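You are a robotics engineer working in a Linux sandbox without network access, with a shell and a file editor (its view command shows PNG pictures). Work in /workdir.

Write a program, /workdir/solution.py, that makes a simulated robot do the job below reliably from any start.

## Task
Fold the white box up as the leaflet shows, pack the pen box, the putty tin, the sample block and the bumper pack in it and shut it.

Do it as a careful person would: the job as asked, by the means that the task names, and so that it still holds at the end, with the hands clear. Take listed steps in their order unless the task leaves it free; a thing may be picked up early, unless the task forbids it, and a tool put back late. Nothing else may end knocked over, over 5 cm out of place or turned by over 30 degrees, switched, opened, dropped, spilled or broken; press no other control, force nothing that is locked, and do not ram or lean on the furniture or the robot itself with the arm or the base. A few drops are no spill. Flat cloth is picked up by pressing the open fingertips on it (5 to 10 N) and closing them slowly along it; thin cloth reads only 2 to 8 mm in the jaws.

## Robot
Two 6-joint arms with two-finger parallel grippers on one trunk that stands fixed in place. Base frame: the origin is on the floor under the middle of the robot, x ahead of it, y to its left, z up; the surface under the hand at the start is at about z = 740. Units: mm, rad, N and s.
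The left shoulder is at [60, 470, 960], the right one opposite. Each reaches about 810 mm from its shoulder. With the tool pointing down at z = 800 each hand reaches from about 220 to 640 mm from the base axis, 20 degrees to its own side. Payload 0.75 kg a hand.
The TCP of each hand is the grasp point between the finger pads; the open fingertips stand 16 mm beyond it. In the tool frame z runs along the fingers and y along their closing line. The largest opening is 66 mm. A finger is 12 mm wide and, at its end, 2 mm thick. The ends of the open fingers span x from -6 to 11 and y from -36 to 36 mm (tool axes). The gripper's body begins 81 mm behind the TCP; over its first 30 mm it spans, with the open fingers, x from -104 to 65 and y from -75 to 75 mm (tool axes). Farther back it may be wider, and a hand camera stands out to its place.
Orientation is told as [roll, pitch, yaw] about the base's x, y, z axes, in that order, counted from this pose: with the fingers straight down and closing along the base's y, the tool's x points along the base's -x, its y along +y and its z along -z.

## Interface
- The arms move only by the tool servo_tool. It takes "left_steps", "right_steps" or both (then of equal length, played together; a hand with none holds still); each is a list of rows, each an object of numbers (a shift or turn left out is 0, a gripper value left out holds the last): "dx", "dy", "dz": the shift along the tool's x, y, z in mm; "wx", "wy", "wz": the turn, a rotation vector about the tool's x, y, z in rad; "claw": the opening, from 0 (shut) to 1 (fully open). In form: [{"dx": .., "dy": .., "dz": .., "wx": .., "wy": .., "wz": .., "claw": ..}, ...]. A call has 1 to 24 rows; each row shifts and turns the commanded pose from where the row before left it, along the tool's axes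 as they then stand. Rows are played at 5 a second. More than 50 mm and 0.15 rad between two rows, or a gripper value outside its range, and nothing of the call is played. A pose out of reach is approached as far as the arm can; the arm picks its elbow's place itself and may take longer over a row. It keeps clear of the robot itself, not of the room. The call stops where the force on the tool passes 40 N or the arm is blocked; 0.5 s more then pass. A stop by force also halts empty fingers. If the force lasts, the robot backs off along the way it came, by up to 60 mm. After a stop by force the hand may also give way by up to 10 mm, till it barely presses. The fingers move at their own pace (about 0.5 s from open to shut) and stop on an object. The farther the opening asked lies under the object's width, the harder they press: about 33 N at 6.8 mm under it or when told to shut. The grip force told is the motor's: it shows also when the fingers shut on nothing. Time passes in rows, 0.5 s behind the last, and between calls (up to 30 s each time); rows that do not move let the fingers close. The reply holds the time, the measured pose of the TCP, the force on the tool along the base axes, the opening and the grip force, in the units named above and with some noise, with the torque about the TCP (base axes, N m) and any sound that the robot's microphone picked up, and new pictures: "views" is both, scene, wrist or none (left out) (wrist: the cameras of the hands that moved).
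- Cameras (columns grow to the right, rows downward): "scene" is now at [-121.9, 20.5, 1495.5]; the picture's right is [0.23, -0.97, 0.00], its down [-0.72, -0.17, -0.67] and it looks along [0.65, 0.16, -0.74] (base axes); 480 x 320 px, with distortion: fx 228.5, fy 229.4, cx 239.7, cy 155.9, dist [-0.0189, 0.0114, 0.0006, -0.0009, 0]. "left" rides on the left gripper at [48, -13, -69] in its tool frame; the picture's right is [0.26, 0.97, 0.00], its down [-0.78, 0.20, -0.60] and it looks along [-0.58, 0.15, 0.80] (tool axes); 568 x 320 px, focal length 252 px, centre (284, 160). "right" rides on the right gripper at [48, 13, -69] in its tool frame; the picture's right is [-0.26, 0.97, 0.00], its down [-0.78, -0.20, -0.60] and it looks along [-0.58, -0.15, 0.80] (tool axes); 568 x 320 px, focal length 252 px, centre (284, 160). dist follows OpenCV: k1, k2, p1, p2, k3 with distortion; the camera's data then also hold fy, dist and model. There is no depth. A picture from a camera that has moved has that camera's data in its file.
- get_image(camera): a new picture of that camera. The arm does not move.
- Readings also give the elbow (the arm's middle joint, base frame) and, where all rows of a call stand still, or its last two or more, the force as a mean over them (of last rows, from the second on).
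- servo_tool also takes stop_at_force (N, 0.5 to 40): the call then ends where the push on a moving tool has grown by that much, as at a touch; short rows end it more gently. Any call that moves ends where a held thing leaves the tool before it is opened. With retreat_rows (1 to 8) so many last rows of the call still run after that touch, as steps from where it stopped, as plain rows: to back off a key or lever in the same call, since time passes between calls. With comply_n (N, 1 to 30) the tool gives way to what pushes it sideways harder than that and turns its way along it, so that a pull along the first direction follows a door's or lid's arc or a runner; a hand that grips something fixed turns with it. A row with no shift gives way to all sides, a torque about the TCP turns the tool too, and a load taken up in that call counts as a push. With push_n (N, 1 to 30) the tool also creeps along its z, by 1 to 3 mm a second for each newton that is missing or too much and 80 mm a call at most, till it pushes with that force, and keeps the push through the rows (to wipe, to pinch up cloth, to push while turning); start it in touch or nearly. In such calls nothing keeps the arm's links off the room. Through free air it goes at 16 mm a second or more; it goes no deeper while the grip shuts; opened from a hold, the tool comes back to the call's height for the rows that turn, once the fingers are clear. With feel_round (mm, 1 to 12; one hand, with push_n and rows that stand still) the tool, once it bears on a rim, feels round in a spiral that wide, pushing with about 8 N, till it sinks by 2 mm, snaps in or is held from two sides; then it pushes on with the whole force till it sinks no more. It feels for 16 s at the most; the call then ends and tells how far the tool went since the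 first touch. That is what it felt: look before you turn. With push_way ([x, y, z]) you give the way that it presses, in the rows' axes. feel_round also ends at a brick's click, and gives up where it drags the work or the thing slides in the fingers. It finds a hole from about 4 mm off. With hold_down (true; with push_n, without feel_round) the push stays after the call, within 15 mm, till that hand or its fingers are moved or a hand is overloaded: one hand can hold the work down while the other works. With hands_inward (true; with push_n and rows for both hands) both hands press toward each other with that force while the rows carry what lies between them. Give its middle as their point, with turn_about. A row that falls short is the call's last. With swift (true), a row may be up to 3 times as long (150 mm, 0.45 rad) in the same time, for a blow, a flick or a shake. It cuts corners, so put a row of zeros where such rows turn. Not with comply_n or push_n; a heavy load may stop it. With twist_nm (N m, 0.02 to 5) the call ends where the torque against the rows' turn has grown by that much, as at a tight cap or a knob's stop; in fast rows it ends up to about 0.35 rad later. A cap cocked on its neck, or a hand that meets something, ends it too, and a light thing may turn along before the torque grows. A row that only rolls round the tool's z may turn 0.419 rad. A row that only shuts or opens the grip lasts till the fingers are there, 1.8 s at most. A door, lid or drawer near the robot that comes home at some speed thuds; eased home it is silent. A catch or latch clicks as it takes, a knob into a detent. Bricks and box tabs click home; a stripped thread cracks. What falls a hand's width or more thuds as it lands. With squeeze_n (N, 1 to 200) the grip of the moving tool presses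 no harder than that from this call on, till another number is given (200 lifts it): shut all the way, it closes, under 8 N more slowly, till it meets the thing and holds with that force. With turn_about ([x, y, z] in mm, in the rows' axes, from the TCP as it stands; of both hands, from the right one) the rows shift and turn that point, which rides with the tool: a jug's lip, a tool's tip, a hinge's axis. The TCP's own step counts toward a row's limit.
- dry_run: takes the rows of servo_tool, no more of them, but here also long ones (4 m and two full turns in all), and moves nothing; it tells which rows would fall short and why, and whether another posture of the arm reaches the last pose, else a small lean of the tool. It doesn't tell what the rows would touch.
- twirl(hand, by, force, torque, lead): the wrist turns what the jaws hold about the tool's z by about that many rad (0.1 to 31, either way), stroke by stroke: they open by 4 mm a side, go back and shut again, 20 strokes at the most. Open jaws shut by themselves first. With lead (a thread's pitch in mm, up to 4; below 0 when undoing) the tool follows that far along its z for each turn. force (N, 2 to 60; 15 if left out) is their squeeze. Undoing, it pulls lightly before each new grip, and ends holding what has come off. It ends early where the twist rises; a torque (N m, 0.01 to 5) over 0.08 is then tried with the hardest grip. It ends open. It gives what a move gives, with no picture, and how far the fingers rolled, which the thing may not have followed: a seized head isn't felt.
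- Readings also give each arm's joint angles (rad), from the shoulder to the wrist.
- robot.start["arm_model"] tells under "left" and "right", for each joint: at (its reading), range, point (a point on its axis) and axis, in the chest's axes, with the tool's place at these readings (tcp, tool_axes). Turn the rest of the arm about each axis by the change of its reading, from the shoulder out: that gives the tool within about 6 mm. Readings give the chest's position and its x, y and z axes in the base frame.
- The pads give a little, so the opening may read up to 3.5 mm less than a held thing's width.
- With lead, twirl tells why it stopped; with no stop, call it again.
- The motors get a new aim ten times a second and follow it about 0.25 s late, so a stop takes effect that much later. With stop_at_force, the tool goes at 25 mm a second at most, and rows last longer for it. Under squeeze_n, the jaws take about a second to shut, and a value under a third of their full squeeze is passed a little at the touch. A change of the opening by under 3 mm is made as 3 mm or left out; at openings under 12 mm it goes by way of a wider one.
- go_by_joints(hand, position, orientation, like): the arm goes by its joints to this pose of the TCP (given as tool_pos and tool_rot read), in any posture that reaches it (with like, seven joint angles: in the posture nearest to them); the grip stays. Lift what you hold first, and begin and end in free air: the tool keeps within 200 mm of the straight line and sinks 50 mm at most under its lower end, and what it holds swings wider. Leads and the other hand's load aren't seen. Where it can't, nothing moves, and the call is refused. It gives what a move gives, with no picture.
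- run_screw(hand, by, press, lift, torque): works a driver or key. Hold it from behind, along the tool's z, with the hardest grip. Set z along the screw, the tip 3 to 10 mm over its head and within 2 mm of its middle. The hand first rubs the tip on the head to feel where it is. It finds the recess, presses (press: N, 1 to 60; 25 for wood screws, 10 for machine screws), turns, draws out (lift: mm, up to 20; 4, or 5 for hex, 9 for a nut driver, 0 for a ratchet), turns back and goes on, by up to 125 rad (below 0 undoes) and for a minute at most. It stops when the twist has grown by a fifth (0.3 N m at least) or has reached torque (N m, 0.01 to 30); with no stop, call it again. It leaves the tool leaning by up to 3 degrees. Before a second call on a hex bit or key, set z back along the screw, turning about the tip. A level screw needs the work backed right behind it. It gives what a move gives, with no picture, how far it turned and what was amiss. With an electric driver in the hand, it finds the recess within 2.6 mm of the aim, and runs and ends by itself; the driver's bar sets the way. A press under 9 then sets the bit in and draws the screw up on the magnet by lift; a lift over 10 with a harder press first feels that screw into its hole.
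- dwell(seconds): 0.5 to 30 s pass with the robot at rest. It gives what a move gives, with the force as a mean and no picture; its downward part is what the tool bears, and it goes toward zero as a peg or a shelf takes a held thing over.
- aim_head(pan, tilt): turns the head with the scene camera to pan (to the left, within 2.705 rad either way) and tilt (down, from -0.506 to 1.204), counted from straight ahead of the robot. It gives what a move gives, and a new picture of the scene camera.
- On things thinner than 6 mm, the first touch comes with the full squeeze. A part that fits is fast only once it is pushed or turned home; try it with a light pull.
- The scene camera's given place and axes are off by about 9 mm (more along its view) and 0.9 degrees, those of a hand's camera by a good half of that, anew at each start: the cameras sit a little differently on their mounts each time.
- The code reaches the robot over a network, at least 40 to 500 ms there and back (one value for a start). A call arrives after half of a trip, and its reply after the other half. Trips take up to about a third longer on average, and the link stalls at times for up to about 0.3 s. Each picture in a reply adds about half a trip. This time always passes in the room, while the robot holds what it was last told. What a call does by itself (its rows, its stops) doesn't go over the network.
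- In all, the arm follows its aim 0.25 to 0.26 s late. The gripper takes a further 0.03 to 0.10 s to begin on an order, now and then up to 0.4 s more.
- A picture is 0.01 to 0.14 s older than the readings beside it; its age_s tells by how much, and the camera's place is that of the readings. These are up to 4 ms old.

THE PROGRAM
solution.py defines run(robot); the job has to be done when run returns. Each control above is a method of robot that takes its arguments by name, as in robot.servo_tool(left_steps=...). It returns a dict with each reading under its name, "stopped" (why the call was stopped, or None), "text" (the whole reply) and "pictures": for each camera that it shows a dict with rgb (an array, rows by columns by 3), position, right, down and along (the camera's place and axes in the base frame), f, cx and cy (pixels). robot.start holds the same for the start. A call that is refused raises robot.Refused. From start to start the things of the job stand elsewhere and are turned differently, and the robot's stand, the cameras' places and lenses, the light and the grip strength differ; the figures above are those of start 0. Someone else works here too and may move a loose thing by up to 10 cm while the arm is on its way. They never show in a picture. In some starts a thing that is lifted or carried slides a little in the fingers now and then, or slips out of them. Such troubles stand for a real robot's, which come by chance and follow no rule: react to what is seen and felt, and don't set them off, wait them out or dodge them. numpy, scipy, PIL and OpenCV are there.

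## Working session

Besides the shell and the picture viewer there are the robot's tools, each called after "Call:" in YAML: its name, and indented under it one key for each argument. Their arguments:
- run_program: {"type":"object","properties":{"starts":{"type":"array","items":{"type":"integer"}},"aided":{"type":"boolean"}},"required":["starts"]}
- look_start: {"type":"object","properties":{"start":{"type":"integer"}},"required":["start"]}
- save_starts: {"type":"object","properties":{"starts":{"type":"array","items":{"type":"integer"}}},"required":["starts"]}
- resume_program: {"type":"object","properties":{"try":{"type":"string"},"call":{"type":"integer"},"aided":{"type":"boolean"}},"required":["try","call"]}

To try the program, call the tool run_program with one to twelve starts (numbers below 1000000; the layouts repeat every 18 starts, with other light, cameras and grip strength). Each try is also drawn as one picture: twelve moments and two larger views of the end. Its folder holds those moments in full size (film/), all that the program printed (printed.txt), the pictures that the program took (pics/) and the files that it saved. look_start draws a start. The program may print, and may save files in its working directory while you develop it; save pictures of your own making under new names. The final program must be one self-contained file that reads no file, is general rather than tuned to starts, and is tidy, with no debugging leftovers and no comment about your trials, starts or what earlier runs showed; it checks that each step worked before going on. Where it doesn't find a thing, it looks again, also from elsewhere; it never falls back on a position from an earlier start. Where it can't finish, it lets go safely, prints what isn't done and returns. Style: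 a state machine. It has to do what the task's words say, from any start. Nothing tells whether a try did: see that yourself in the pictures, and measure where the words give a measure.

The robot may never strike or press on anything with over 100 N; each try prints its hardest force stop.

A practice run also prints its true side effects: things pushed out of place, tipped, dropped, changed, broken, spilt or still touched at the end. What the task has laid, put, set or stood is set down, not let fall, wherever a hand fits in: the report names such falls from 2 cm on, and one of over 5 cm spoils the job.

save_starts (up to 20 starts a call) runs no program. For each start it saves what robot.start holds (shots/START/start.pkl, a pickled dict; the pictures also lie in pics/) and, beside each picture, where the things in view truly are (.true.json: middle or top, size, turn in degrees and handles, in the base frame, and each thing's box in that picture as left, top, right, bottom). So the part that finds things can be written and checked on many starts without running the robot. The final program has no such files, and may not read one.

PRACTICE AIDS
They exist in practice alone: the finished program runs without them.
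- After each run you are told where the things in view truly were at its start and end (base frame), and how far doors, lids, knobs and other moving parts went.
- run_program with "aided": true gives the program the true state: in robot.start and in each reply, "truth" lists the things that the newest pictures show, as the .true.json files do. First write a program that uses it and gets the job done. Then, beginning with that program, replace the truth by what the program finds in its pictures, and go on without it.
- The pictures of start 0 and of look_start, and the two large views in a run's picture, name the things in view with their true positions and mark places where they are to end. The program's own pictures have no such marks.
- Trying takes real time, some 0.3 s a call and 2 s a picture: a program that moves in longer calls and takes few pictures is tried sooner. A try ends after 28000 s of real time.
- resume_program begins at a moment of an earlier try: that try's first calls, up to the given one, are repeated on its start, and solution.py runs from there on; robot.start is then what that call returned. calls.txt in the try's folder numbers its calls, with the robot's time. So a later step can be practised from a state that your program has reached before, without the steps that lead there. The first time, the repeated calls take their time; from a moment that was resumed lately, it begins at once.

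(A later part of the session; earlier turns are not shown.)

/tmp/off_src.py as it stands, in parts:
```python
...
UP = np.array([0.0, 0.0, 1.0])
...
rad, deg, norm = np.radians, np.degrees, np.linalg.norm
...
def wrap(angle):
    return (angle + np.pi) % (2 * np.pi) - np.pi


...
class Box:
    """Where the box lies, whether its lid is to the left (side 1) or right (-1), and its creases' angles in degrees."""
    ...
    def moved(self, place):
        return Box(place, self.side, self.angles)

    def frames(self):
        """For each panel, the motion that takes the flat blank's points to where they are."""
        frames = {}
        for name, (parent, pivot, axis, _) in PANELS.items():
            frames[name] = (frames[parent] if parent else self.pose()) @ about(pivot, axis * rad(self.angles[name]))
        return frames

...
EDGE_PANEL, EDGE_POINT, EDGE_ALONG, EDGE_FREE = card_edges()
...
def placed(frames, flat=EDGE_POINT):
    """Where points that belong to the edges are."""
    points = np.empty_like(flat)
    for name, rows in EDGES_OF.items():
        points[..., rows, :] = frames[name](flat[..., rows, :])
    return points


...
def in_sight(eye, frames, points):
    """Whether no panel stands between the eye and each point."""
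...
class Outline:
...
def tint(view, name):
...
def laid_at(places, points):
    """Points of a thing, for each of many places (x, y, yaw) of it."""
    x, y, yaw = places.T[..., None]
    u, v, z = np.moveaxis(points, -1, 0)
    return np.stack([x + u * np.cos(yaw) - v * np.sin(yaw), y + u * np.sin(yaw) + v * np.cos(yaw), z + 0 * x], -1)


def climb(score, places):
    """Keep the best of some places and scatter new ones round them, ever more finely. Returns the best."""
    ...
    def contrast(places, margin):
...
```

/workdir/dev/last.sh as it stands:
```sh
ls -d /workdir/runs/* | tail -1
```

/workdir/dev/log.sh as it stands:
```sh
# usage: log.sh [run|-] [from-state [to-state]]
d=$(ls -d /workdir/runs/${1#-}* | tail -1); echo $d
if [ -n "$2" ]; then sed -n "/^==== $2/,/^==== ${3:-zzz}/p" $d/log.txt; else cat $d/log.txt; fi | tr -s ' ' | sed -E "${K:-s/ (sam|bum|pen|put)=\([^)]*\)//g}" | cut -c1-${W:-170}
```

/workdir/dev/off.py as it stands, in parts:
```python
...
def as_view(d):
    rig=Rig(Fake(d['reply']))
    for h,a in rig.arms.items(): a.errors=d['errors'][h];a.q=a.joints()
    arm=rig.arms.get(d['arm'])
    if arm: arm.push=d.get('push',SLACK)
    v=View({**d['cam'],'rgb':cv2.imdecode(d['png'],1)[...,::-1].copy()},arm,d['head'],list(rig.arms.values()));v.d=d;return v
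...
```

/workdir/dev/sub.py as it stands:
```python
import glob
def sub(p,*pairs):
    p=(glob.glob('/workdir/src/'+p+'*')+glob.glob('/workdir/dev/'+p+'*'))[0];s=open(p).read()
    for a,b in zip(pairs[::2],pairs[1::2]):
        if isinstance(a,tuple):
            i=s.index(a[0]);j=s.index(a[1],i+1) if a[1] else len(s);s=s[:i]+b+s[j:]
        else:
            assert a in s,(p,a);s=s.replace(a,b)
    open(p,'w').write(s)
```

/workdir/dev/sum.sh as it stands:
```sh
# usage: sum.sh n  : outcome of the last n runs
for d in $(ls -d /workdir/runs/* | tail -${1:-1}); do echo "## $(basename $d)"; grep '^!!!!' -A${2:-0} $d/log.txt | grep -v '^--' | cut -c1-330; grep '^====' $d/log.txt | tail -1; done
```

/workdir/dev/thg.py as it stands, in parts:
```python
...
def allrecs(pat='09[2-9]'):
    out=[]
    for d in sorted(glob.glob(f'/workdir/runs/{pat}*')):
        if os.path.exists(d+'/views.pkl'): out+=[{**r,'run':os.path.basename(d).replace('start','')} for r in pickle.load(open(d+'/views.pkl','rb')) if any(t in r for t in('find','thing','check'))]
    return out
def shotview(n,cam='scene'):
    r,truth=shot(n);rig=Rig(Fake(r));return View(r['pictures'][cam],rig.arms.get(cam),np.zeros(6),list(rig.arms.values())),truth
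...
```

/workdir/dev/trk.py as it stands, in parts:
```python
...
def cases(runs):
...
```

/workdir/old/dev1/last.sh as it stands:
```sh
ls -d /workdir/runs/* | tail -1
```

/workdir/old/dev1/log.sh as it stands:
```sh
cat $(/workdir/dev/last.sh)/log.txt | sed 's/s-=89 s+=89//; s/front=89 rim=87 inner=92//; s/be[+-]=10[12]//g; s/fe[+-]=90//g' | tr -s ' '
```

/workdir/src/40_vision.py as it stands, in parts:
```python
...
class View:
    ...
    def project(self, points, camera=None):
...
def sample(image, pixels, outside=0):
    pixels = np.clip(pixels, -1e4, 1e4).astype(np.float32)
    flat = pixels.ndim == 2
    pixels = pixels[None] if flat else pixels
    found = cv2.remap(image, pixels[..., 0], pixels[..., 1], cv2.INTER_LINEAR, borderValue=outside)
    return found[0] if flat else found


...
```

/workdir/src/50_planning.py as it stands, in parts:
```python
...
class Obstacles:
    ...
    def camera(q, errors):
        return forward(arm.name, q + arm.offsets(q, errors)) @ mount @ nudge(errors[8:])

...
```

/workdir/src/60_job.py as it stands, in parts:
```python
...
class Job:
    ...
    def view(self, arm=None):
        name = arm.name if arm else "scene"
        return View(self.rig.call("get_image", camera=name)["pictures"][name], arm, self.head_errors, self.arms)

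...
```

Call:
run_program:
  starts: [25,26,27,28]
  aided: true

```text
start 25: the program ran to its end; ended at 691 s after 346 calls; force stops 1, the hardest at 48 N; side effects: kit box is still touched; picture: runs/100_start25/film.png
truly, at the start (base frame, mm): white box middle [451.0, 83.0, 741.0], turned 4.0 degrees; pen box middle [373.0, 570.0, 750.0], turned -3.0 degrees; white box inside top [451.0, 85.0, 743.0], turned 4.0 degrees; putty tin middle [581.0, 472.0, 750.0], turned 105.0 degrees; sample block middle [383.0, -263.0, 749.0], turned 127.0 degrees; bumper pack middle [561.0, -231.0, 750.0], turned -160.0 degrees; white box left front ear middle [344.0, -47.0, 741.0], turned to -0.0 degrees (shut 90.0, open 0.0); white box left back ear middle [327.0, 195.0, 741.0], turned to 0.0 degrees (shut 90.0, open 0.0); white box left lid wing middle [329.0, 316.0, 741.0], turned to 0.0 degrees (shut 90.0, open 0.0); white box left side middle [335.0, 75.0, 741.0], turned to 0.0 degrees (shut 90.0, open 0.0); white box back wall middle [443.0, 204.0, 741.0], turned to -0.0 degrees (shut 90.0, open 0.0); white box lid middle [435.0, 320.0, 741.0], turned to 0.0 degrees (shut 90.0, open 0.0); white box front wall middle [459.0, -38.0, 741.0], turned to -0.0 degrees (shut 90.0, open 0.0); white box wall top middle [461.0, -66.0, 741.0], turned to -0.0 degrees (shut 90.0, open 0.0); white box inner wall middle [463.0, -93.0, 741.0], turned to 0.0 degrees (shut 90.0, open 0.0); white box lid flap middle [428.0, 431.0, 741.0], turned to 0.0 degrees (shut 90.0, open 0.0)
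truly, at the end (base frame, mm): white box middle [411.0, -13.0, 741.0], turned 0.0 degrees; pen box middle [373.0, 570.0, 750.0], turned -3.0 degrees; white box inside top [411.0, -12.0, 743.0], turned 0.0 degrees; putty tin middle [581.0, 472.0, 750.0], turned 105.0 degrees; sample block middle [384.0, -347.0, 749.0], turned -180.0 degrees; bumper pack middle [566.0, -325.0, 750.0], turned -179.0 degrees; white box lid flap middle [408.0, 335.0, 752.0], turned to 0.9 degrees (shut 90.0, open 0.0); white box inner wall middle [411.0, -103.0, 766.0], turned to 88.2 degrees (shut 90.0, open 0.0); white box front wall middle [411.0, -110.0, 766.0], turned to 89.4 degrees (shut 90.0, open 0.0); white box wall top middle [411.0, -107.0, 790.0], turned to 91.0 degrees (shut 90.0, open 0.0); white box left side middle [319.0, -14.0, 766.0], turned to 89.3 degrees (shut 90.0, open 0.0); white box right side middle [503.0, -13.0, 766.0], turned to 89.2 degrees (shut 90.0, open 0.0); white box right back ear middle [475.0, 75.0, 766.0], turned to 101.2 degrees (shut 90.0, open 0.0); white box left back ear middle [345.0, 75.0, 766.0], turned to 98.7 degrees (shut 90.0, open 0.0); white box lid middle [409.0, 224.0, 746.0], turned to 3.0 degrees (shut 90.0, open 0.0); white box back wall middle [410.0, 108.0, 741.0], turned to -0.0 degrees (shut 90.0, open 0.0)
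truly, parts that move: white box left front ear turns from 90 (shut) to 0 (open) degrees: -0 at the start, -0.3 to 123.8 on the way, 89.6 at the end; white box left back ear turns from 90 (shut) to 0 (open) degrees: 0 at the start, -0.1 to 169.1 on the way, 98.7 at the end; white box left lid wing turns from 90 (shut) to 0 (open) degrees: 0 at the start, 0 to 0.1 on the way, 0.1 at the end; white box left side turns from 90 (shut) to 0 (open) degrees: 0 at the start, 0 to 121.2 on the way, 89.3 at the end; white box back wall turns from 90 (shut) to 0 (open) degrees: -0 at the start, -0.4 to 13 on the way, -0 at the end; white box lid turns from 90 (shut) to 0 (open) degrees: 0 at the start, -0.1 to 3 on the way, 3 at the end; white box front wall turns from 90 (shut) to 0 (open) degrees: -0 at the start, -0 to 90.6 on the way, 89.4 at the end; white box wall top turns from 90 (shut) to 0 (open) degrees: -0 at the start, -0.1 to 105.1 on the way, 91 at the end

start 26: the program ran to its end; ended at 1035 s after 544 calls; force stops 0; side effects: kit putty was dropped, not set down; putty tin was let fall 6 cm into its place; picture: runs/100_start26/film.png
truly, at the start (base frame, mm): white box middle [387.0, -92.0, 741.0], turned 2.0 degrees; pen box middle [407.0, 398.0, 750.0], turned -27.0 degrees; white box inside top [387.0, -90.0, 743.0], turned 2.0 degrees; putty tin middle [562.0, 312.0, 750.0], turned 101.0 degrees; sample block middle [476.0, -541.0, 749.0], turned 115.0 degrees; bumper pack middle [444.0, -418.0, 750.0], turned 6.0 degrees; white box left back ear middle [266.0, 25.0, 741.0], turned to 0.0 degrees (shut 90.0, open 0.0); white box inner wall middle [393.0, -268.0, 741.0], turned to 0.0 degrees (shut 90.0, open 0.0);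 white box wall top middle [392.0, -241.0, 741.0], turned to -0.0 degrees (shut 90.0, open 0.0); white box left lid wing middle [272.0, 145.0, 741.0], turned to 0.0 degrees (shut 90.0, open 0.0); white box back wall middle [382.0, 29.0, 741.0], turned to -0.0 degrees (shut 90.0, open 0.0); white box right front ear middle [507.0, -210.0, 741.0], turned to -0.0 degrees (shut 90.0, open 0.0); white box front wall middle [391.0, -213.0, 741.0], turned to -0.0 degrees (shut 90.0, open 0.0); white box lid middle [378.0, 145.0, 741.0], turned to 0.0 degrees (shut 90.0, open 0.0); white box left side middle [271.0, -96.0, 741.0], turned to 0.0 degrees (shut 90.0, open 0.0); white box left front ear middle [275.0, -218.0, 741.0], turned to -0.0 degrees (shut 90.0, open 0.0)
truly, at the end (base frame, mm): white box middle [400.0, -11.0, 741.0], turned 1.0 degrees; pen box middle [401.0, 51.0, 753.0], turned 1.0 degrees; white box inside top [400.0, -9.0, 743.0], turned 1.0 degrees; putty tin middle [595.0, 373.0, 750.0], turned 80.0 degrees; sample block middle [359.0, -49.0, 752.0], turned -178.0 degrees; bumper pack middle [446.0, -48.0, 753.0], turned 1.0 degrees; white box right lid wing middle [481.0, 198.0, 829.0], turned to 97.7 degrees (shut 90.0, open 0.0); white box lid flap middle [395.0, 275.0, 887.0], turned to 59.3 degrees (shut 90.0, open 0.0); white box lid middle [396.0, 205.0, 812.0], turned to 21.3 degrees (shut 90.0, open 0.0); white box left lid wing middle [310.0, 194.0, 829.0], turned to 92.5 degrees (shut 90.0, open 0.0); white box back wall middle [398.0, 109.0, 748.0], turned to 16.5 degrees (shut 90.0, open 0.0); wood glue bottle middle [890.0, 550.0, 832.0], turned -77.0 degrees; white box right side middle [492.0, -9.0, 766.0], turned to 89.3 degrees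 (shut 90.0, open 0.0); white box left back ear middle [334.0, 79.0, 766.0], turned to 94.3 degrees (shut 90.0, open 0.0); white box wall top middle [402.0, -104.0, 790.0], turned to 91.7 degrees (shut 90.0, open 0.0)
truly, parts that move: white box left back ear turns from 90 (shut) to 0 (open) degrees: 0 at the start, -0.3 to 161.6 on the way, 94.3 at the end; white box inner wall turns from 90 (shut) to 0 (open) degrees: 0 at the start, 0 to 108.7 on the way, 87.5 at the end; white box wall top turns from 90 (shut) to 0 (open) degrees: -0 at the start, -0.1 to 104.6 on the way, 91.7 at the end; white box left lid wing turns from 90 (shut) to 0 (open) degrees: 0 at the start, -0.1 to 157.8 on the way, 92.5 at the end; white box back wall turns from 90 (shut) to 0 (open) degrees: -0 at the start, -1.3 to 45.8 on the way, 16.5 at the end; white box right front ear turns from 90 (shut) to 0 (open) degrees: -0 at the start, -0 to 122.7 on the way, 89.6 at the end; white box front wall turns from 90 (shut) to 0 (open) degrees: -0 at the start, -0 to 90.5 on the way, 89.4 at the end; white box lid turns from 90 (shut) to 0 (open) degrees: 0 at the start, -0.1 to 63.6 on the way, 21.3 at the end

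start 27: the program ran to its end; ended at 1146 s after 596 calls; force stops 0; side effects: none; picture: runs/100_start27/film.png
truly, at the start (base frame, mm): white box middle [303.0, 1.0, 741.0], turned 6.0 degrees; pen box middle [560.0, 328.0, 750.0], turned 63.0 degrees; white box inside top [303.0, 3.0, 743.0], turned 6.0 degrees; putty tin middle [245.0, 461.0, 750.0], turned -171.0 degrees; sample block middle [448.0, -364.0, 749.0], turned -102.0 degrees; bumper pack middle [300.0, -299.0, 750.0], turned -162.0 degrees; white box right lid wing middle [386.0, 251.0, 741.0], turned to 0.0 degrees (shut 90.0, open 0.0); white box right back ear middle [407.0, 132.0, 741.0], turned to 0.0 degrees (shut 90.0, open 0.0); white box lid middle [280.0, 237.0, 741.0], turned to 0.0 degrees (shut 90.0, open 0.0); white box back wall middle [292.0, 122.0, 741.0], turned to -0.0 degrees (shut 90.0, open 0.0); white box right side middle [419.0, 12.0, 741.0], turned to 0.0 degrees (shut 90.0, open 0.0); white box lid flap middle [270.0, 348.0, 741.0], turned to 0.0 degrees (shut 90.0, open 0.0); white box front wall middle [315.0, -120.0, 741.0], turned to -0.0 degrees (shut 90.0, open 0.0); white box wall top middle [318.0, -147.0, 741.0], turned to -0.0 degrees (shut 90.0, open 0.0); white box inner wall middle [320.0, -175.0, 741.0], turned to 0.0 degrees (shut 90.0, open 0.0); white box right front ear middle [431.0, -110.0, 741.0], turned to -0.0 degrees (shut 90.0, open 0.0)
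truly, at the end (base frame, mm): white box wall top middle [396.0, -109.0, 791.0], turned to 90.4 degrees (shut 90.0, open 0.0)
truly, parts that move: white box right lid wing turns from 90 (shut) to 0 (open) degrees: 0 at the start, 0 to 166.1 on the way, 97.3 at the end; white box right back ear turns from 90 (shut) to 0 (open) degrees: 0 at the start, 0 to 165.3 on the way, 89.5 at the end; white box lid turns from 90 (shut) to 0 (open) degrees: 0 at the start, 0 to 92.6 on the way, 92.6 at the end; white box back wall turns from 90 (shut) to 0 (open) degrees: -0 at the start, -1.2 to 90.9 on the way, 87.5 at the end; white box right side turns from 90 (shut) to 0 (open) degrees: 0 at the start, 0 to 109.3 on the way, 89.2 at the end; white box lid flap turns from 90 (shut) to 0 (open) degrees: 0 at the start, 0 to 118.3 on the way, 87 at the end; white box front wall turns from 90 (shut) to 0 (open) degrees: -0 at the start, -0 to 90.6 on the way, 89.4 at the end; white box wall top turns from 90 (shut) to 0 (open) degrees: -0 at the start, -0.1 to 103.1 on the way, 90.4 at the end

start 28: the program ran to its end; ended at 131 s after 67 calls; force stops 0; side effects: none; picture: runs/100_start28/film.png
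truly, at the start (base frame, mm): white box middle [485.0, -51.0, 741.0], turned 17.0 degrees; pen box middle [684.0, 188.0, 750.0], turned 162.0 degrees; white box inside top [484.0, -50.0, 743.0], turned 17.0 degrees; putty tin middle [561.0, 341.0, 750.0], turned -129.0 degrees; sample block middle [414.0, -346.0, 749.0], turned -85.0 degrees; bumper pack middle [577.0, -469.0, 750.0], turned -149.0 degrees; white box left front ear middle [409.0, -202.0, 741.0], turned to -0.0 degrees (shut 90.0, open 0.0); white box left side middle [373.0, -85.0, 741.0], turned to 0.0 degrees (shut 90.0, open 0.0); white box front wall middle [520.0, -167.0, 741.0], turned to -0.0 degrees (shut 90.0, open 0.0); white box wall top middle [528.0, -194.0, 741.0], turned to -0.0 degrees (shut 90.0, open 0.0); white box inner wall middle [536.0, -220.0, 741.0], turned to 0.0 degrees (shut 90.0, open 0.0); white box left lid wing middle [313.0, 148.0, 741.0], turned to 0.0 degrees (shut 90.0, open 0.0); white box left back ear middle [339.0, 31.0, 741.0], turned to 0.0 degrees (shut 90.0, open 0.0); white box lid middle [416.0, 176.0, 741.0], turned to 0.0 degrees (shut 90.0, open 0.0); white box back wall middle [449.0, 65.0, 741.0], turned to -0.0 degrees (shut 90.0, open 0.0); white box right front ear middle [631.0, -135.0, 741.0], turned to -0.0 degrees (shut 90.0, open 0.0)
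truly, at the end (base frame, mm): white box middle [485.0, -51.0, 741.0], turned 17.0 degrees; pen box middle [732.0, 132.0, 750.0], turned 161.0 degrees; white box inside top [484.0, -50.0, 743.0], turned 17.0 degrees; putty tin middle [561.0, 341.0, 750.0], turned -129.0 degrees; sample block middle [414.0, -346.0, 749.0], turned -85.0 degrees; bumper pack middle [577.0, -469.0, 750.0], turned -149.0 degrees; white box right lid wing middle [517.0, 210.0, 741.0], turned to 0.0 degrees (shut 90.0, open 0.0); white box right back ear middle [561.0, 98.0, 741.0], turned to 0.0 degrees (shut 90.0, open 0.0); white box lid middle [416.0, 176.0, 741.0], turned to 0.0 degrees (shut 90.0, open 0.0); white box lid flap middle [384.0, 283.0, 741.0], turned to 0.0 degrees (shut 90.0, open 0.0); white box back wall middle [449.0, 65.0, 741.0], turned to -0.0 degrees (shut 90.0, open 0.0); white box right side middle [596.0, -18.0, 741.0], turned to 0.0 degrees (shut 90.0, open 0.0); white box left lid wing middle [313.0, 148.0, 741.0], turned to 0.0 degrees (shut 90.0, open 0.0); white box left front ear middle [409.0, -202.0, 741.0], turned to -0.0 degrees (shut 90.0, open 0.0); white box left back ear middle [339.0, 31.0, 741.0], turned to 0.0 degrees (shut 90.0, open 0.0); white box inner wall middle [536.0, -220.0, 741.0], turned to 0.0 degrees (shut 90.0, open 0.0)
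truly, parts that move: white box left front ear turns from 90 (shut) to 0 (open) degrees: -0 at the start, -0 to -0 on the way, -0 at the end; white box left side turns from 90 (shut) to 0 (open) degrees: 0 at the start, 0 to 0 on the way, 0 at the end; white box front wall turns from 90 (shut) to 0 (open) degrees: -0 at the start, -0 to -0 on the way, -0 at the end; white box wall top turns from 90 (shut) to 0 (open) degrees: -0 at the start, -0 to -0 on the way, -0 at the end; white box inner wall turns from 90 (shut) to 0 (open) degrees: 0 at the start, 0 to 0 on the way, 0 at the end; white box left lid wing turns from 90 (shut) to 0 (open) degrees: 0 at the start, 0 to 0 on the way, 0 at the end; white box left back ear turns from 90 (shut) to 0 (open) degrees: 0 at the start, 0 to 0 on the way, 0 at the end; white box lid turns from 90 (shut) to 0 (open) degrees: 0 at the start, 0 to 0 on the way, 0 at the end
```

```bash
cd /workdir; bash dev/sum.sh 4
```

```text
## 100_start25
!!!! raise_back 343 Stopped('stopped in row 3 (left hand): the force on the tool passed its limit at 48 N (the readings are from after the stop); the commanded pose is now the measured one') ['raise_back:1777', 'sweep_lid:1444', 'work:384'] ns=89 fs=89 nfe=90 ffe=90 nbe=99 fbe=101 front=89 rim=91 inner=88 lid=3 B=(411,-14,y0,t0)
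==== raise_back call 327 t 665 ns=89 fs=89 nfe=90 ffe=90 nbe=99 fbe=101 front=89 rim=91 inner=88 B=(411,-13,y0,t0)
## 100_start26
!!!! pack 541 Slipped('stopped in row 1 (left hand): the held thing left the tool; the commanded pose is now the measured one') ['pack:2027', 'carry:1947', 'travel:1166'] ns=89 fs=89 nfe=90 ffe=90 nbe=94 fbe=101 nw=92 fw=98 front=89 rim=92 inner=88 back=16 lid=21 flap=59 B=(400,-11,y1,t0)
==== pack call 471 t 900 ns=89 fs=89 nfe=90 ffe=90 nbe=94 fbe=101 nw=92 fw=98 front=89 rim=92 inner=88 back=17 lid=22 flap=59 B=(400,-9,y1,t0)
## 100_start27
==== end call 596 t 1146 ns=89 fs=89 nfe=90 ffe=90 nbe=90 fbe=90 nw=94 fw=97 front=89 rim=90 inner=89 back=88 lid=93 flap=87 B=(401,-15,y-3,t0)
## 100_start28
!!!! clear_table 64 Trouble('the pen box is not where it was seen') ['clear_table:2008', 'carry:1931', 'look_at:1247'] B=(485,-51,y17,t0)
==== clear_table call 48 t 106 B=(485,-51,y17,t0)
```

```bash
cd /workdir; for s in 25 26 27; do grep -E 'look s|see ' runs/100_start$s/log.txt | tr -d '\n' | sed 's/  look//g; s/  */ /g'; echo; done; bash dev/log.sh 100_start25 raise_back; bash dev/log.sh 100_start28 clear_table; K=s/x/x/ bash dev/log.sh 100_start26 pack | tail -16
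```

```text
 s25 e-1.2,-0.2,0.1 see sam [-0.1 2.3] see sam near [-0.6 2.1] s25 e-1.2,-0.4,0.1 see bum [-1.7 0.8] see bum near [-1.7 0.5] s25 e-1.1,-0.2,0.1 s26 e-1.2,0.3,-0.3 s62 e-0.4,0.3,0.1 s80 e-0.8,0.9,0.0 s88 e-1.7,-0.1,-0.3 s88 e-0.7,0.2,-0.3 s109 e-0.8,0.3,-0.3 s80 e0.2,-0.2,0.1 s64 e-1.8,0.4,-0.1 s95 e-1.7,0.2,0.1 s74 e-0.2,1.4,-0.0 s40 e0.2,1.7,0.4 s82 e-2.1,0.8,-0.1 s91 e-1.9,2.2,-0.2 s87 e-2.7,2.6,-0.4 s89 e-1.2,1.5,-0.2 s71 e-0.3,2.9,0.1 s72 e-0.3,1.7,0.0 
 s26 e-0.7,-1.9,0.4 see pen [ 3.3 -0.4] see pen near None see pen [ 1.3 -1. ] see pen near [0.6 0.3] s26 e-0.7,-1.8,0.4 see put [ 3. -0.8] see put near [ 2.8 -1.2] s26 e-0.7,-1.9,0.4 s24 e-0.6,-1.7,0.1 s23 e-0.7,-1.9,0.1 s86 e0.2,-1.2,-0.0 s88 e0.3,-0.3,-0.3 s90 e-1.0,-2.3,-0.2 s78 e-0.4,-3.0,-0.1 s102 e-0.8,-2.8,-0.2 s79 e3.3,-4.8,-0.1 s52 e1.1,-1.6,-0.2 s89 e1.9,-2.3,-0.1 s96 e0.6,-2.2,-0.1 s39 e1.5,-1.9,0.2 s86 e-0.5,-0.7,-0.2 s82 e-0.0,-0.4,-0.2 s77 e0.1,0.3,-0.1 s86 e0.2,-1.0,-0.2 s60 e1.1,-0.9,0.0 s66 e1.1,-0.1,-0.1 s89 e0.3,-1.3,-0.2 s86 e1.4,-0.8,0.3 s81 e0.8,-1.3,-0.2 s81 e-0.1,-2.2,-0.6 s90 e0.4,-0.9,-0.3 s104 e0.8,-1.1,-0.6 s116 e0.9,-1.9,-0.2 back:21/17 s89 e0.0,-1.6,-0.4 see sam [-2.6 -0.9] see sam near [-0.7 -7.5] see sam [ 0.8 -0.8] see bum [ 0.9 -3.2] see bum near [-3.7 -2.4] see bum [ 1.3 -0.6] see pen [3.6 1. ] see pen near [1.1 0.1] see pen [-0.4 -1.1] see put [ 2.3 -2. ] see put near [ 3.4 -1.3]
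 s20 e-1.1,-0.8,0.2 see pen None see pen [-1.2 -0.3] see pen near [-1.3 -5.4] s20 e-1.0,-0.8,0.2 s27 e-0.8,-1.0,0.7 s77 e-1.1,-0.2,0.1 s86 e-1.2,1.1,0.1 s86 e-2.1,-0.4,-0.3 s85 e-0.7,-0.4,-0.1 s107 e-0.6,-0.1,-0.1 s85 e1.3,-0.8,0.4 s59 e-0.3,0.5,-0.0 s103 e-0.1,0.4,0.0 s92 e0.2,0.3,-0.1 s43 e-0.4,1.1,-0.0 s95 e-0.9,2.2,0.0 s94 e-0.8,3.2,-0.1 s82 e0.7,2.9,0.3 s97 e0.1,2.2,0.0 s74 e0.6,2.3,0.1 s72 e0.0,1.6,0.6 s91 e-0.1,2.6,0.4 s86 e-0.2,1.5,-0.1 s81 e-0.0,1.7,0.0 s85 e0.5,1.5,-0.2 s90 e0.1,2.1,0.0 s106 e-0.2,2.7,-0.2 s115 e-0.1,1.5,-0.2 s88 e-0.3,0.8,-0.0 see sam [0.6 1.1] see sam near [-0.4 0.6] see sam [-1.5 1.9] see bum [0.1 1. ] see bum near [-0.3 1.6] see bum [-0.7 1.5] see pen [-10.5 0.2] see pen near [-8.6 -1.9] see pen [-0.9 2. ] see put None see put [2. 2.3] see put near [2.4 2. ] see put [0.5 2.2] s99 e-0.3,-1.1,0.0 flap:79/57 s127 e-0.8,1.4,0.0 inner:96/89 flap:63/57 s91 e-0.3,1.5,0.0 inner:96/89 s113 e-1.1,1.9,-0.2 nbe:98/90 fbe:99/90 inner:97/89 flap:101/91 s198 e-0.9,1.6,-0.1 inner:98/89 flap:93/87
/workdir/runs/100_start25
==== raise_back call 327 t 665 ns=89 fs=89 nfe=90 ffe=90 nbe=99 fbe=101 front=89 rim=91 inner=88 B=(411,-13,y0,t0)
 328 L8 -15,287,183 e0,0,1 F3,-3,0 o66 g0 
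 look s71 e-0.3,2.9,0.1 
 best l raise_back.<lambda> (0, 1) 1.0
 332 L16 -1,341,27 e-1,-1,1 F3,-1,-2 o66 g0 
 333 L3 -1,341,9 e-1,-1,0 F0,0,1 o66 g0 
 334 L1 -4,342,4 e-4,0,-3 P0,0,-6 F0,0,4 o66 g0 
 335 L4 -3,340,4 e-3,7,-1 P0,-7,-8 F-4,12,21 o66 g0 
 336 L10 -2,338,103 e1,-1,1 F0,-1,1 o66 g0 [r F1,0,28] lid=3 flap=1 B=(411,-14,y0,t0)
 337 L6 -17,301,183 e1,0,0 F-4,1,0 o66 g0 
 look s72 e-0.3,1.7,0.0 
 best l sweep_lid.stroke (20, 1) 1.0
 341 L16 -1,364,48 e-1,-1,-1 F1,0,0 o66 g0 
 342 L4 1,365,25 e1,0,1 F-5,2,6 o66 g0 
 343 L3 5,365,25 e5,30,1 P0,0,-1 F-2,0,3 o65 g0 STOP stopped in row 3 (left hand): the force on the tool passed its limit at 48 N (the rea [r F-2,-2,6] 
!!!! raise_back 343 Stopped('stopped in row 3 (left hand): the force on the tool passed its limit at 48 N (the readings are from after the stop); the commanded pose is no
/workdir/runs/100_start28
==== clear_table call 48 t 106 B=(485,-51,y17,t0)
 look s17 e-1.5,0.0,0.3 
 51 R2 -306,-354,243 e0,0,0 F3,0,1 o66 g0 
 52 L17 189,212,98 e-1,-2,-3 F-5,4,0 o66 g0 
 see pen [-0.6 -0.1]
 best l plan_carry.stroke (0, 28, 180, 1, 0) 0.65
 54 L4 238,182,51 e-2,-2,-3 F-5,5,0 o44 g0
 55 get_image
 see pen near None
 56 L4 194,213,99 e1,-1,-2 F5,-6,-1 o66 g0
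 see pen None
 58 L17 226,230,176 e1,1,-2 F-5,7,-1 o66 g0 
 see pen None
 60 L22 171,176,131 e-1,0,-2 F6,-7,0 o66 g0 
 61 L2 169,175,130 e-1,1,-2 F1,-2,-1 o66 g0 
 see pen None
 63 L11 208,282,206 e1,1,0 F-8,4,-2 o66 g0 
 see pen None
!!!! clear_table 64 Trouble('the pen box is not where it was seen') ['clear_table:2008', 'carry:1931', 'look_at:1247'] B=(485,-51,y17,t0)
 527 L3 0,58,9 e-1,-1,0 F-4,5,1 o19 g8 pen=(401,49,756,y1,t0)
 528 L1 -1,61,5 e-2,2,-4 P0,0,-7 F6,-6,8 o20 g9 pen=(401,51,753,y1,t0)
 529 L4 -3,64,2 e-4,5,-8 P0,0,-7 F2,-2,4 o28 g0 
 530 L8 0,59,84 e-1,0,0 F0,0,-2 o28 g0 
 531 L4 -11,68,136 e0,2,1 F4,-6,-1 o66 g0 
 see pen [-0.4 -1.1]
 533 L13 169,296,97 e-2,0,-4 F-1,1,2 o66 g0 
 see put [ 2.3 -2. ]
 best l plan_carry.stroke (0, 20, 0, 1, 180) 1.0
 535 L10 185,374,57 e1,1,0 F5,-1,-2 o66 g0 
 see put near [ 3.4 -1.3]
 537 L8 204,373,5 e1,0,0 F-3,0,2 o66 g0 
 538 L4 206,373,5 e3,1,0 F-3,1,3 o49 g8 put=(595,367,750,y85,t0)
 540 L6 204,373,65 e1,1,0 F0,-1,-3 o49 g1 put=(593,367,809,y84,t0)
 541 L18 209,373,79 e209,357,-9 F0,0,0 o21 g0 STOP stopped in row 1 (left hand): the held thing left the tool; the commanded pose is now put=(595,373,750,y80,t0)
!!!! pack 541 Slipped('stopped in row 1 (left hand): the held thing left the tool; the commanded pose is now the measured one') ['pack:2027', 'carry:1947', 'travel:1166']
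```

View /workdir/runs/100_start27/film.png

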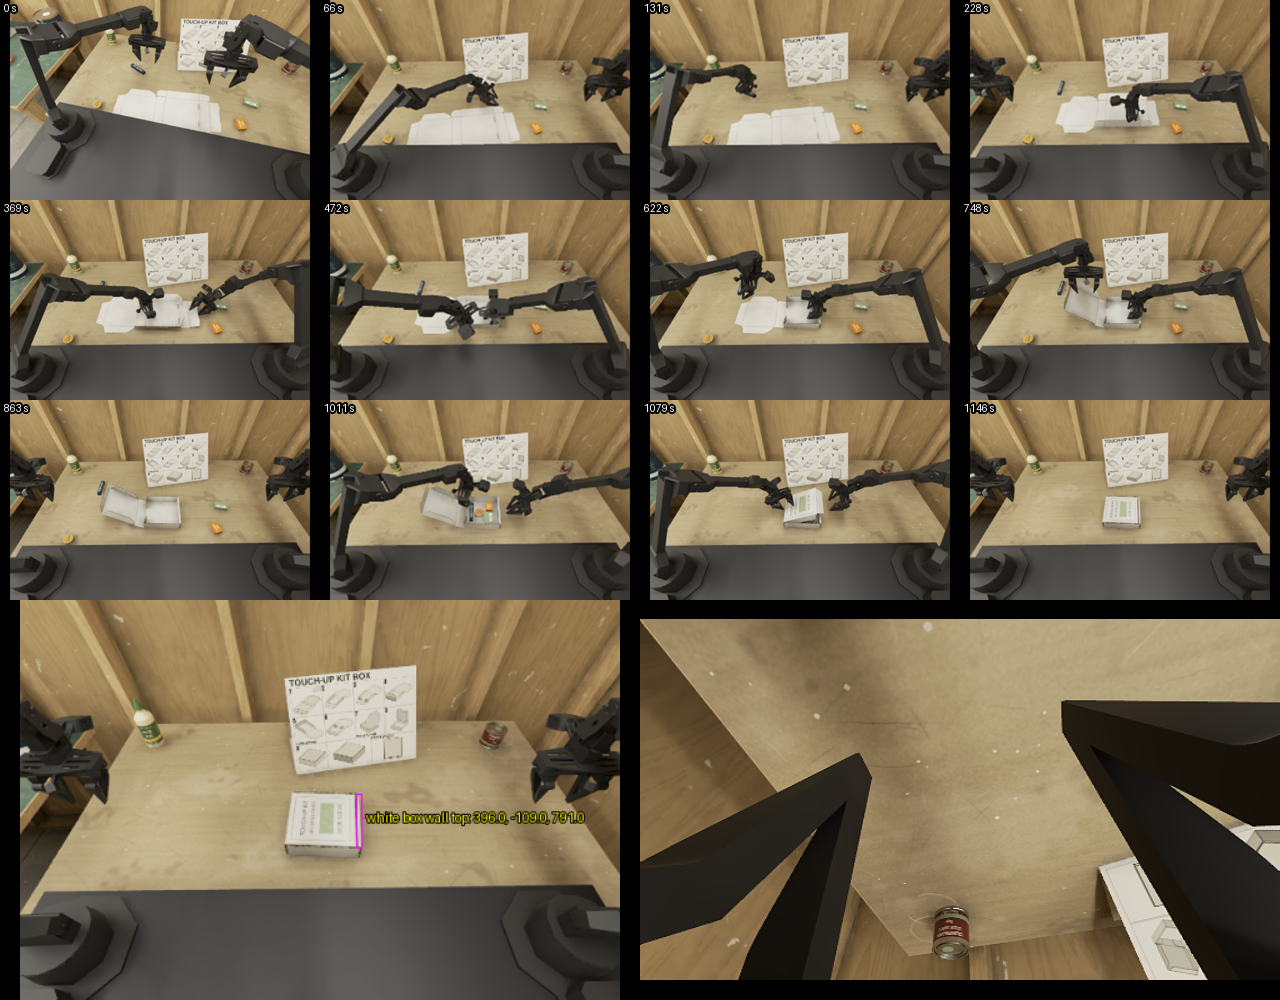

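```bash
cd /workdir/dev; python3 - <<'E'
from sub import sub
sub('40_',('def table_map','def edge_pixels'),'')
sub('44_','for x in range(170, 780, 6)','for x in range(170, 840, 6)','< 700])','< 780])',
'def find_leaflet(view):','''def find_box(view, box, turns):
    """A box that is folded like this one and turned from it by one of these angles, by its pale shape; or None."""
    paper, upright = tint(view, "paper"), box.moved((0, 0, 0)).frames()
    flat = [EDGE_POINT + by * np.cross(EDGE_ALONG, UP) for by in (-7, 9)]
    beside = placed(box.frames(), flat[1])
    inside = placed(upright, flat[0])[::7]
    outside = placed(upright, flat[1])[in_sight(view.camera.p, box.frames(), 2 * beside - view.camera.p)][::4]

    def score(places, _):
        white, wood = (sample(paper, view.project(laid_at(places, points))).mean(1) for points in (inside, outside))
        return white - wood / 2

    places = itertools.product(range(240, 620, 15), range(-250, 251, 15), box.place[2] + rad(turns))
    place = climb(score, np.array(list(places)))
    return box.moved(place) if score(place[None], 0)[0] > 0.4 else None


def find_blank(view):
    """The flat blank in a picture of the scene, or None."""
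    box = find_box(view, Box((430, 0, 0), 1), range(-180, 180, 5))
    return Box((*box.place[:2], wrap(box.place[2] + np.pi)), -1) if box and np.cos(box.place[2]) < 0 else box


def find_leaflet(view):''',
'''        strayed = norm((places - near.place()) * (1, 1, 30), axis=1) if near else 0
        return contrast(places, margin)[0] - strayed / 300
''','''        strength, shown = contrast(places, margin)
        return strength - 0.9 * shown - norm((places - near.place()) * (1, 1, 30), axis=1) / 200 if near else strength
''')
E
cat > /tmp/fb.py <<'E'
exec(open('/workdir/dev/trk.py').read());exec(open('/workdir/dev/thg.py').read().split('\n',1)[1])
V=[(r['run'],as_view(r),r['truth']) for r in allrecs('[01][09][0478]') if r['state']=='survey']+[(n,*shotview(n)) for n in range(18)]
for n,v,T in V:
    t=time.time();b=find_blank(v);B=T['white box']
    print(n,b and ((b.place[:2]-B['centre'][:2]).round(),round(deg(wrap(b.place[2]+(b.side<0)*np.pi-rad(B['yaw']))))),end='; ')
print(time.time()-t)
for c in cases(['100_start27']):
    t=time.time();b=find_box(as_view(c[3][0]),c[6].moved(c[6].place+(30,40,.1)),range(-30,31,5));print(c[2],b and ((b.place-c[6].place)*(1,1,57)).round(),end='; ')
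print(time.time()-t)
E
OMP_NUM_THREADS=1 python3 /tmp/fb.py
```

```text
090_1 (array([  70., -153.]), -176); 090_3 (array([13., -7.]), 1); 094_0 (array([12., 29.]), 1); 094_1 (array([  70., -153.]), -176); 094_3 (array([13., -8.]), 1); 094_5 (array([5., 7.]), -1); 097_10 (array([ -9., -20.]), -1); 097_12 (array([16., -4.]), 0); 097_19 (array([20., -1.]), -1); 097_3 (array([13., -7.]), 1); 098_19 (array([19., -1.]), -1); 098_2 (array([-9., -7.]), 0); 098_4 (array([ 4., 10.]), 1); 098_6 (array([-2., -5.]), 0); 100_25 (array([ 4., 17.]), 0); 100_26 (array([-14.,  -2.]), 1); 100_27 (array([23., -7.]), -5); 100_28 (array([-23., -10.]), 0); 0 (array([ 8., 25.]), 1); 1 (array([  73., -154.]), -176); 2 (array([-9., -4.]), 1); 3 (array([13., -7.]), 1); 4 (array([4., 9.]), 1); 5 (array([4., 7.]), -1); 6 (array([-0., -1.]), 0); 7 (array([-11.,  23.]), 0); 8 (array([ 6., -1.]), 1); 9 (array([16., -1.]), -1); 10 (array([ -9., -22.]), -1); 11 (array([-2., -6.]), 0); 12 (array([15., -5.]), 0); 13 (array([-0., 11.]), 0); 14 (array([-6., -7.]), -1); 15 (array([ 4., 17.]), -1); 16 (array([-4., -2.]), -1); 17 (array([-7.,  9.]), 0); 2.064730644226074
raise_near_side1 [-1.  2. -0.]; raise_near_side2 [7. 2. 1.]; raise_far_side1 [6. 2. 1.]; raise_far_side2 [3. 2. 1.]; fold_front_ears1 [3. 2. 0.]; crease_rim1 [4. 2. 1.]; crease_rim2 [4. 4. 1.]; crease_rim3 [4. 2. 1.]; roll_front1 [4. 0. 1.]; roll_front2 [-5. 60.  3.]; lock_front1 [-0.  7.  0.]; lock_front2 [-1.  7.  0.]; fold_back_ears1 [-1. -1. -0.]; fold_back_ears2 [-1.  5. -0.]; raise_back1 [-1.  4. -0.]; raise_back2 [-2.  4. -1.]; raise_back3 [-2.  5. -1.]; crease_wings1 [-1.  0. -1.]; crease_wings2 [ 0.  0. -1.]; crease_wings3 [-0. -4. -0.]; fold_wings1 [-1.  2.  0.]; fold_wings2 [-0.  2.  0.]; fold_wings3 [ 0. 71. -2.]; pack1 [-1. -2.  1.];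 stand_lid1 [-1. -4.  1.]; stand_lid2 [-3. -2.  0.]; shut_lid1 [ 1.  4. -0.]; shut_lid2 [-1.  3. -2.]; inspect1 [ 1.  5. -0.]; 0.4997570514678955
```

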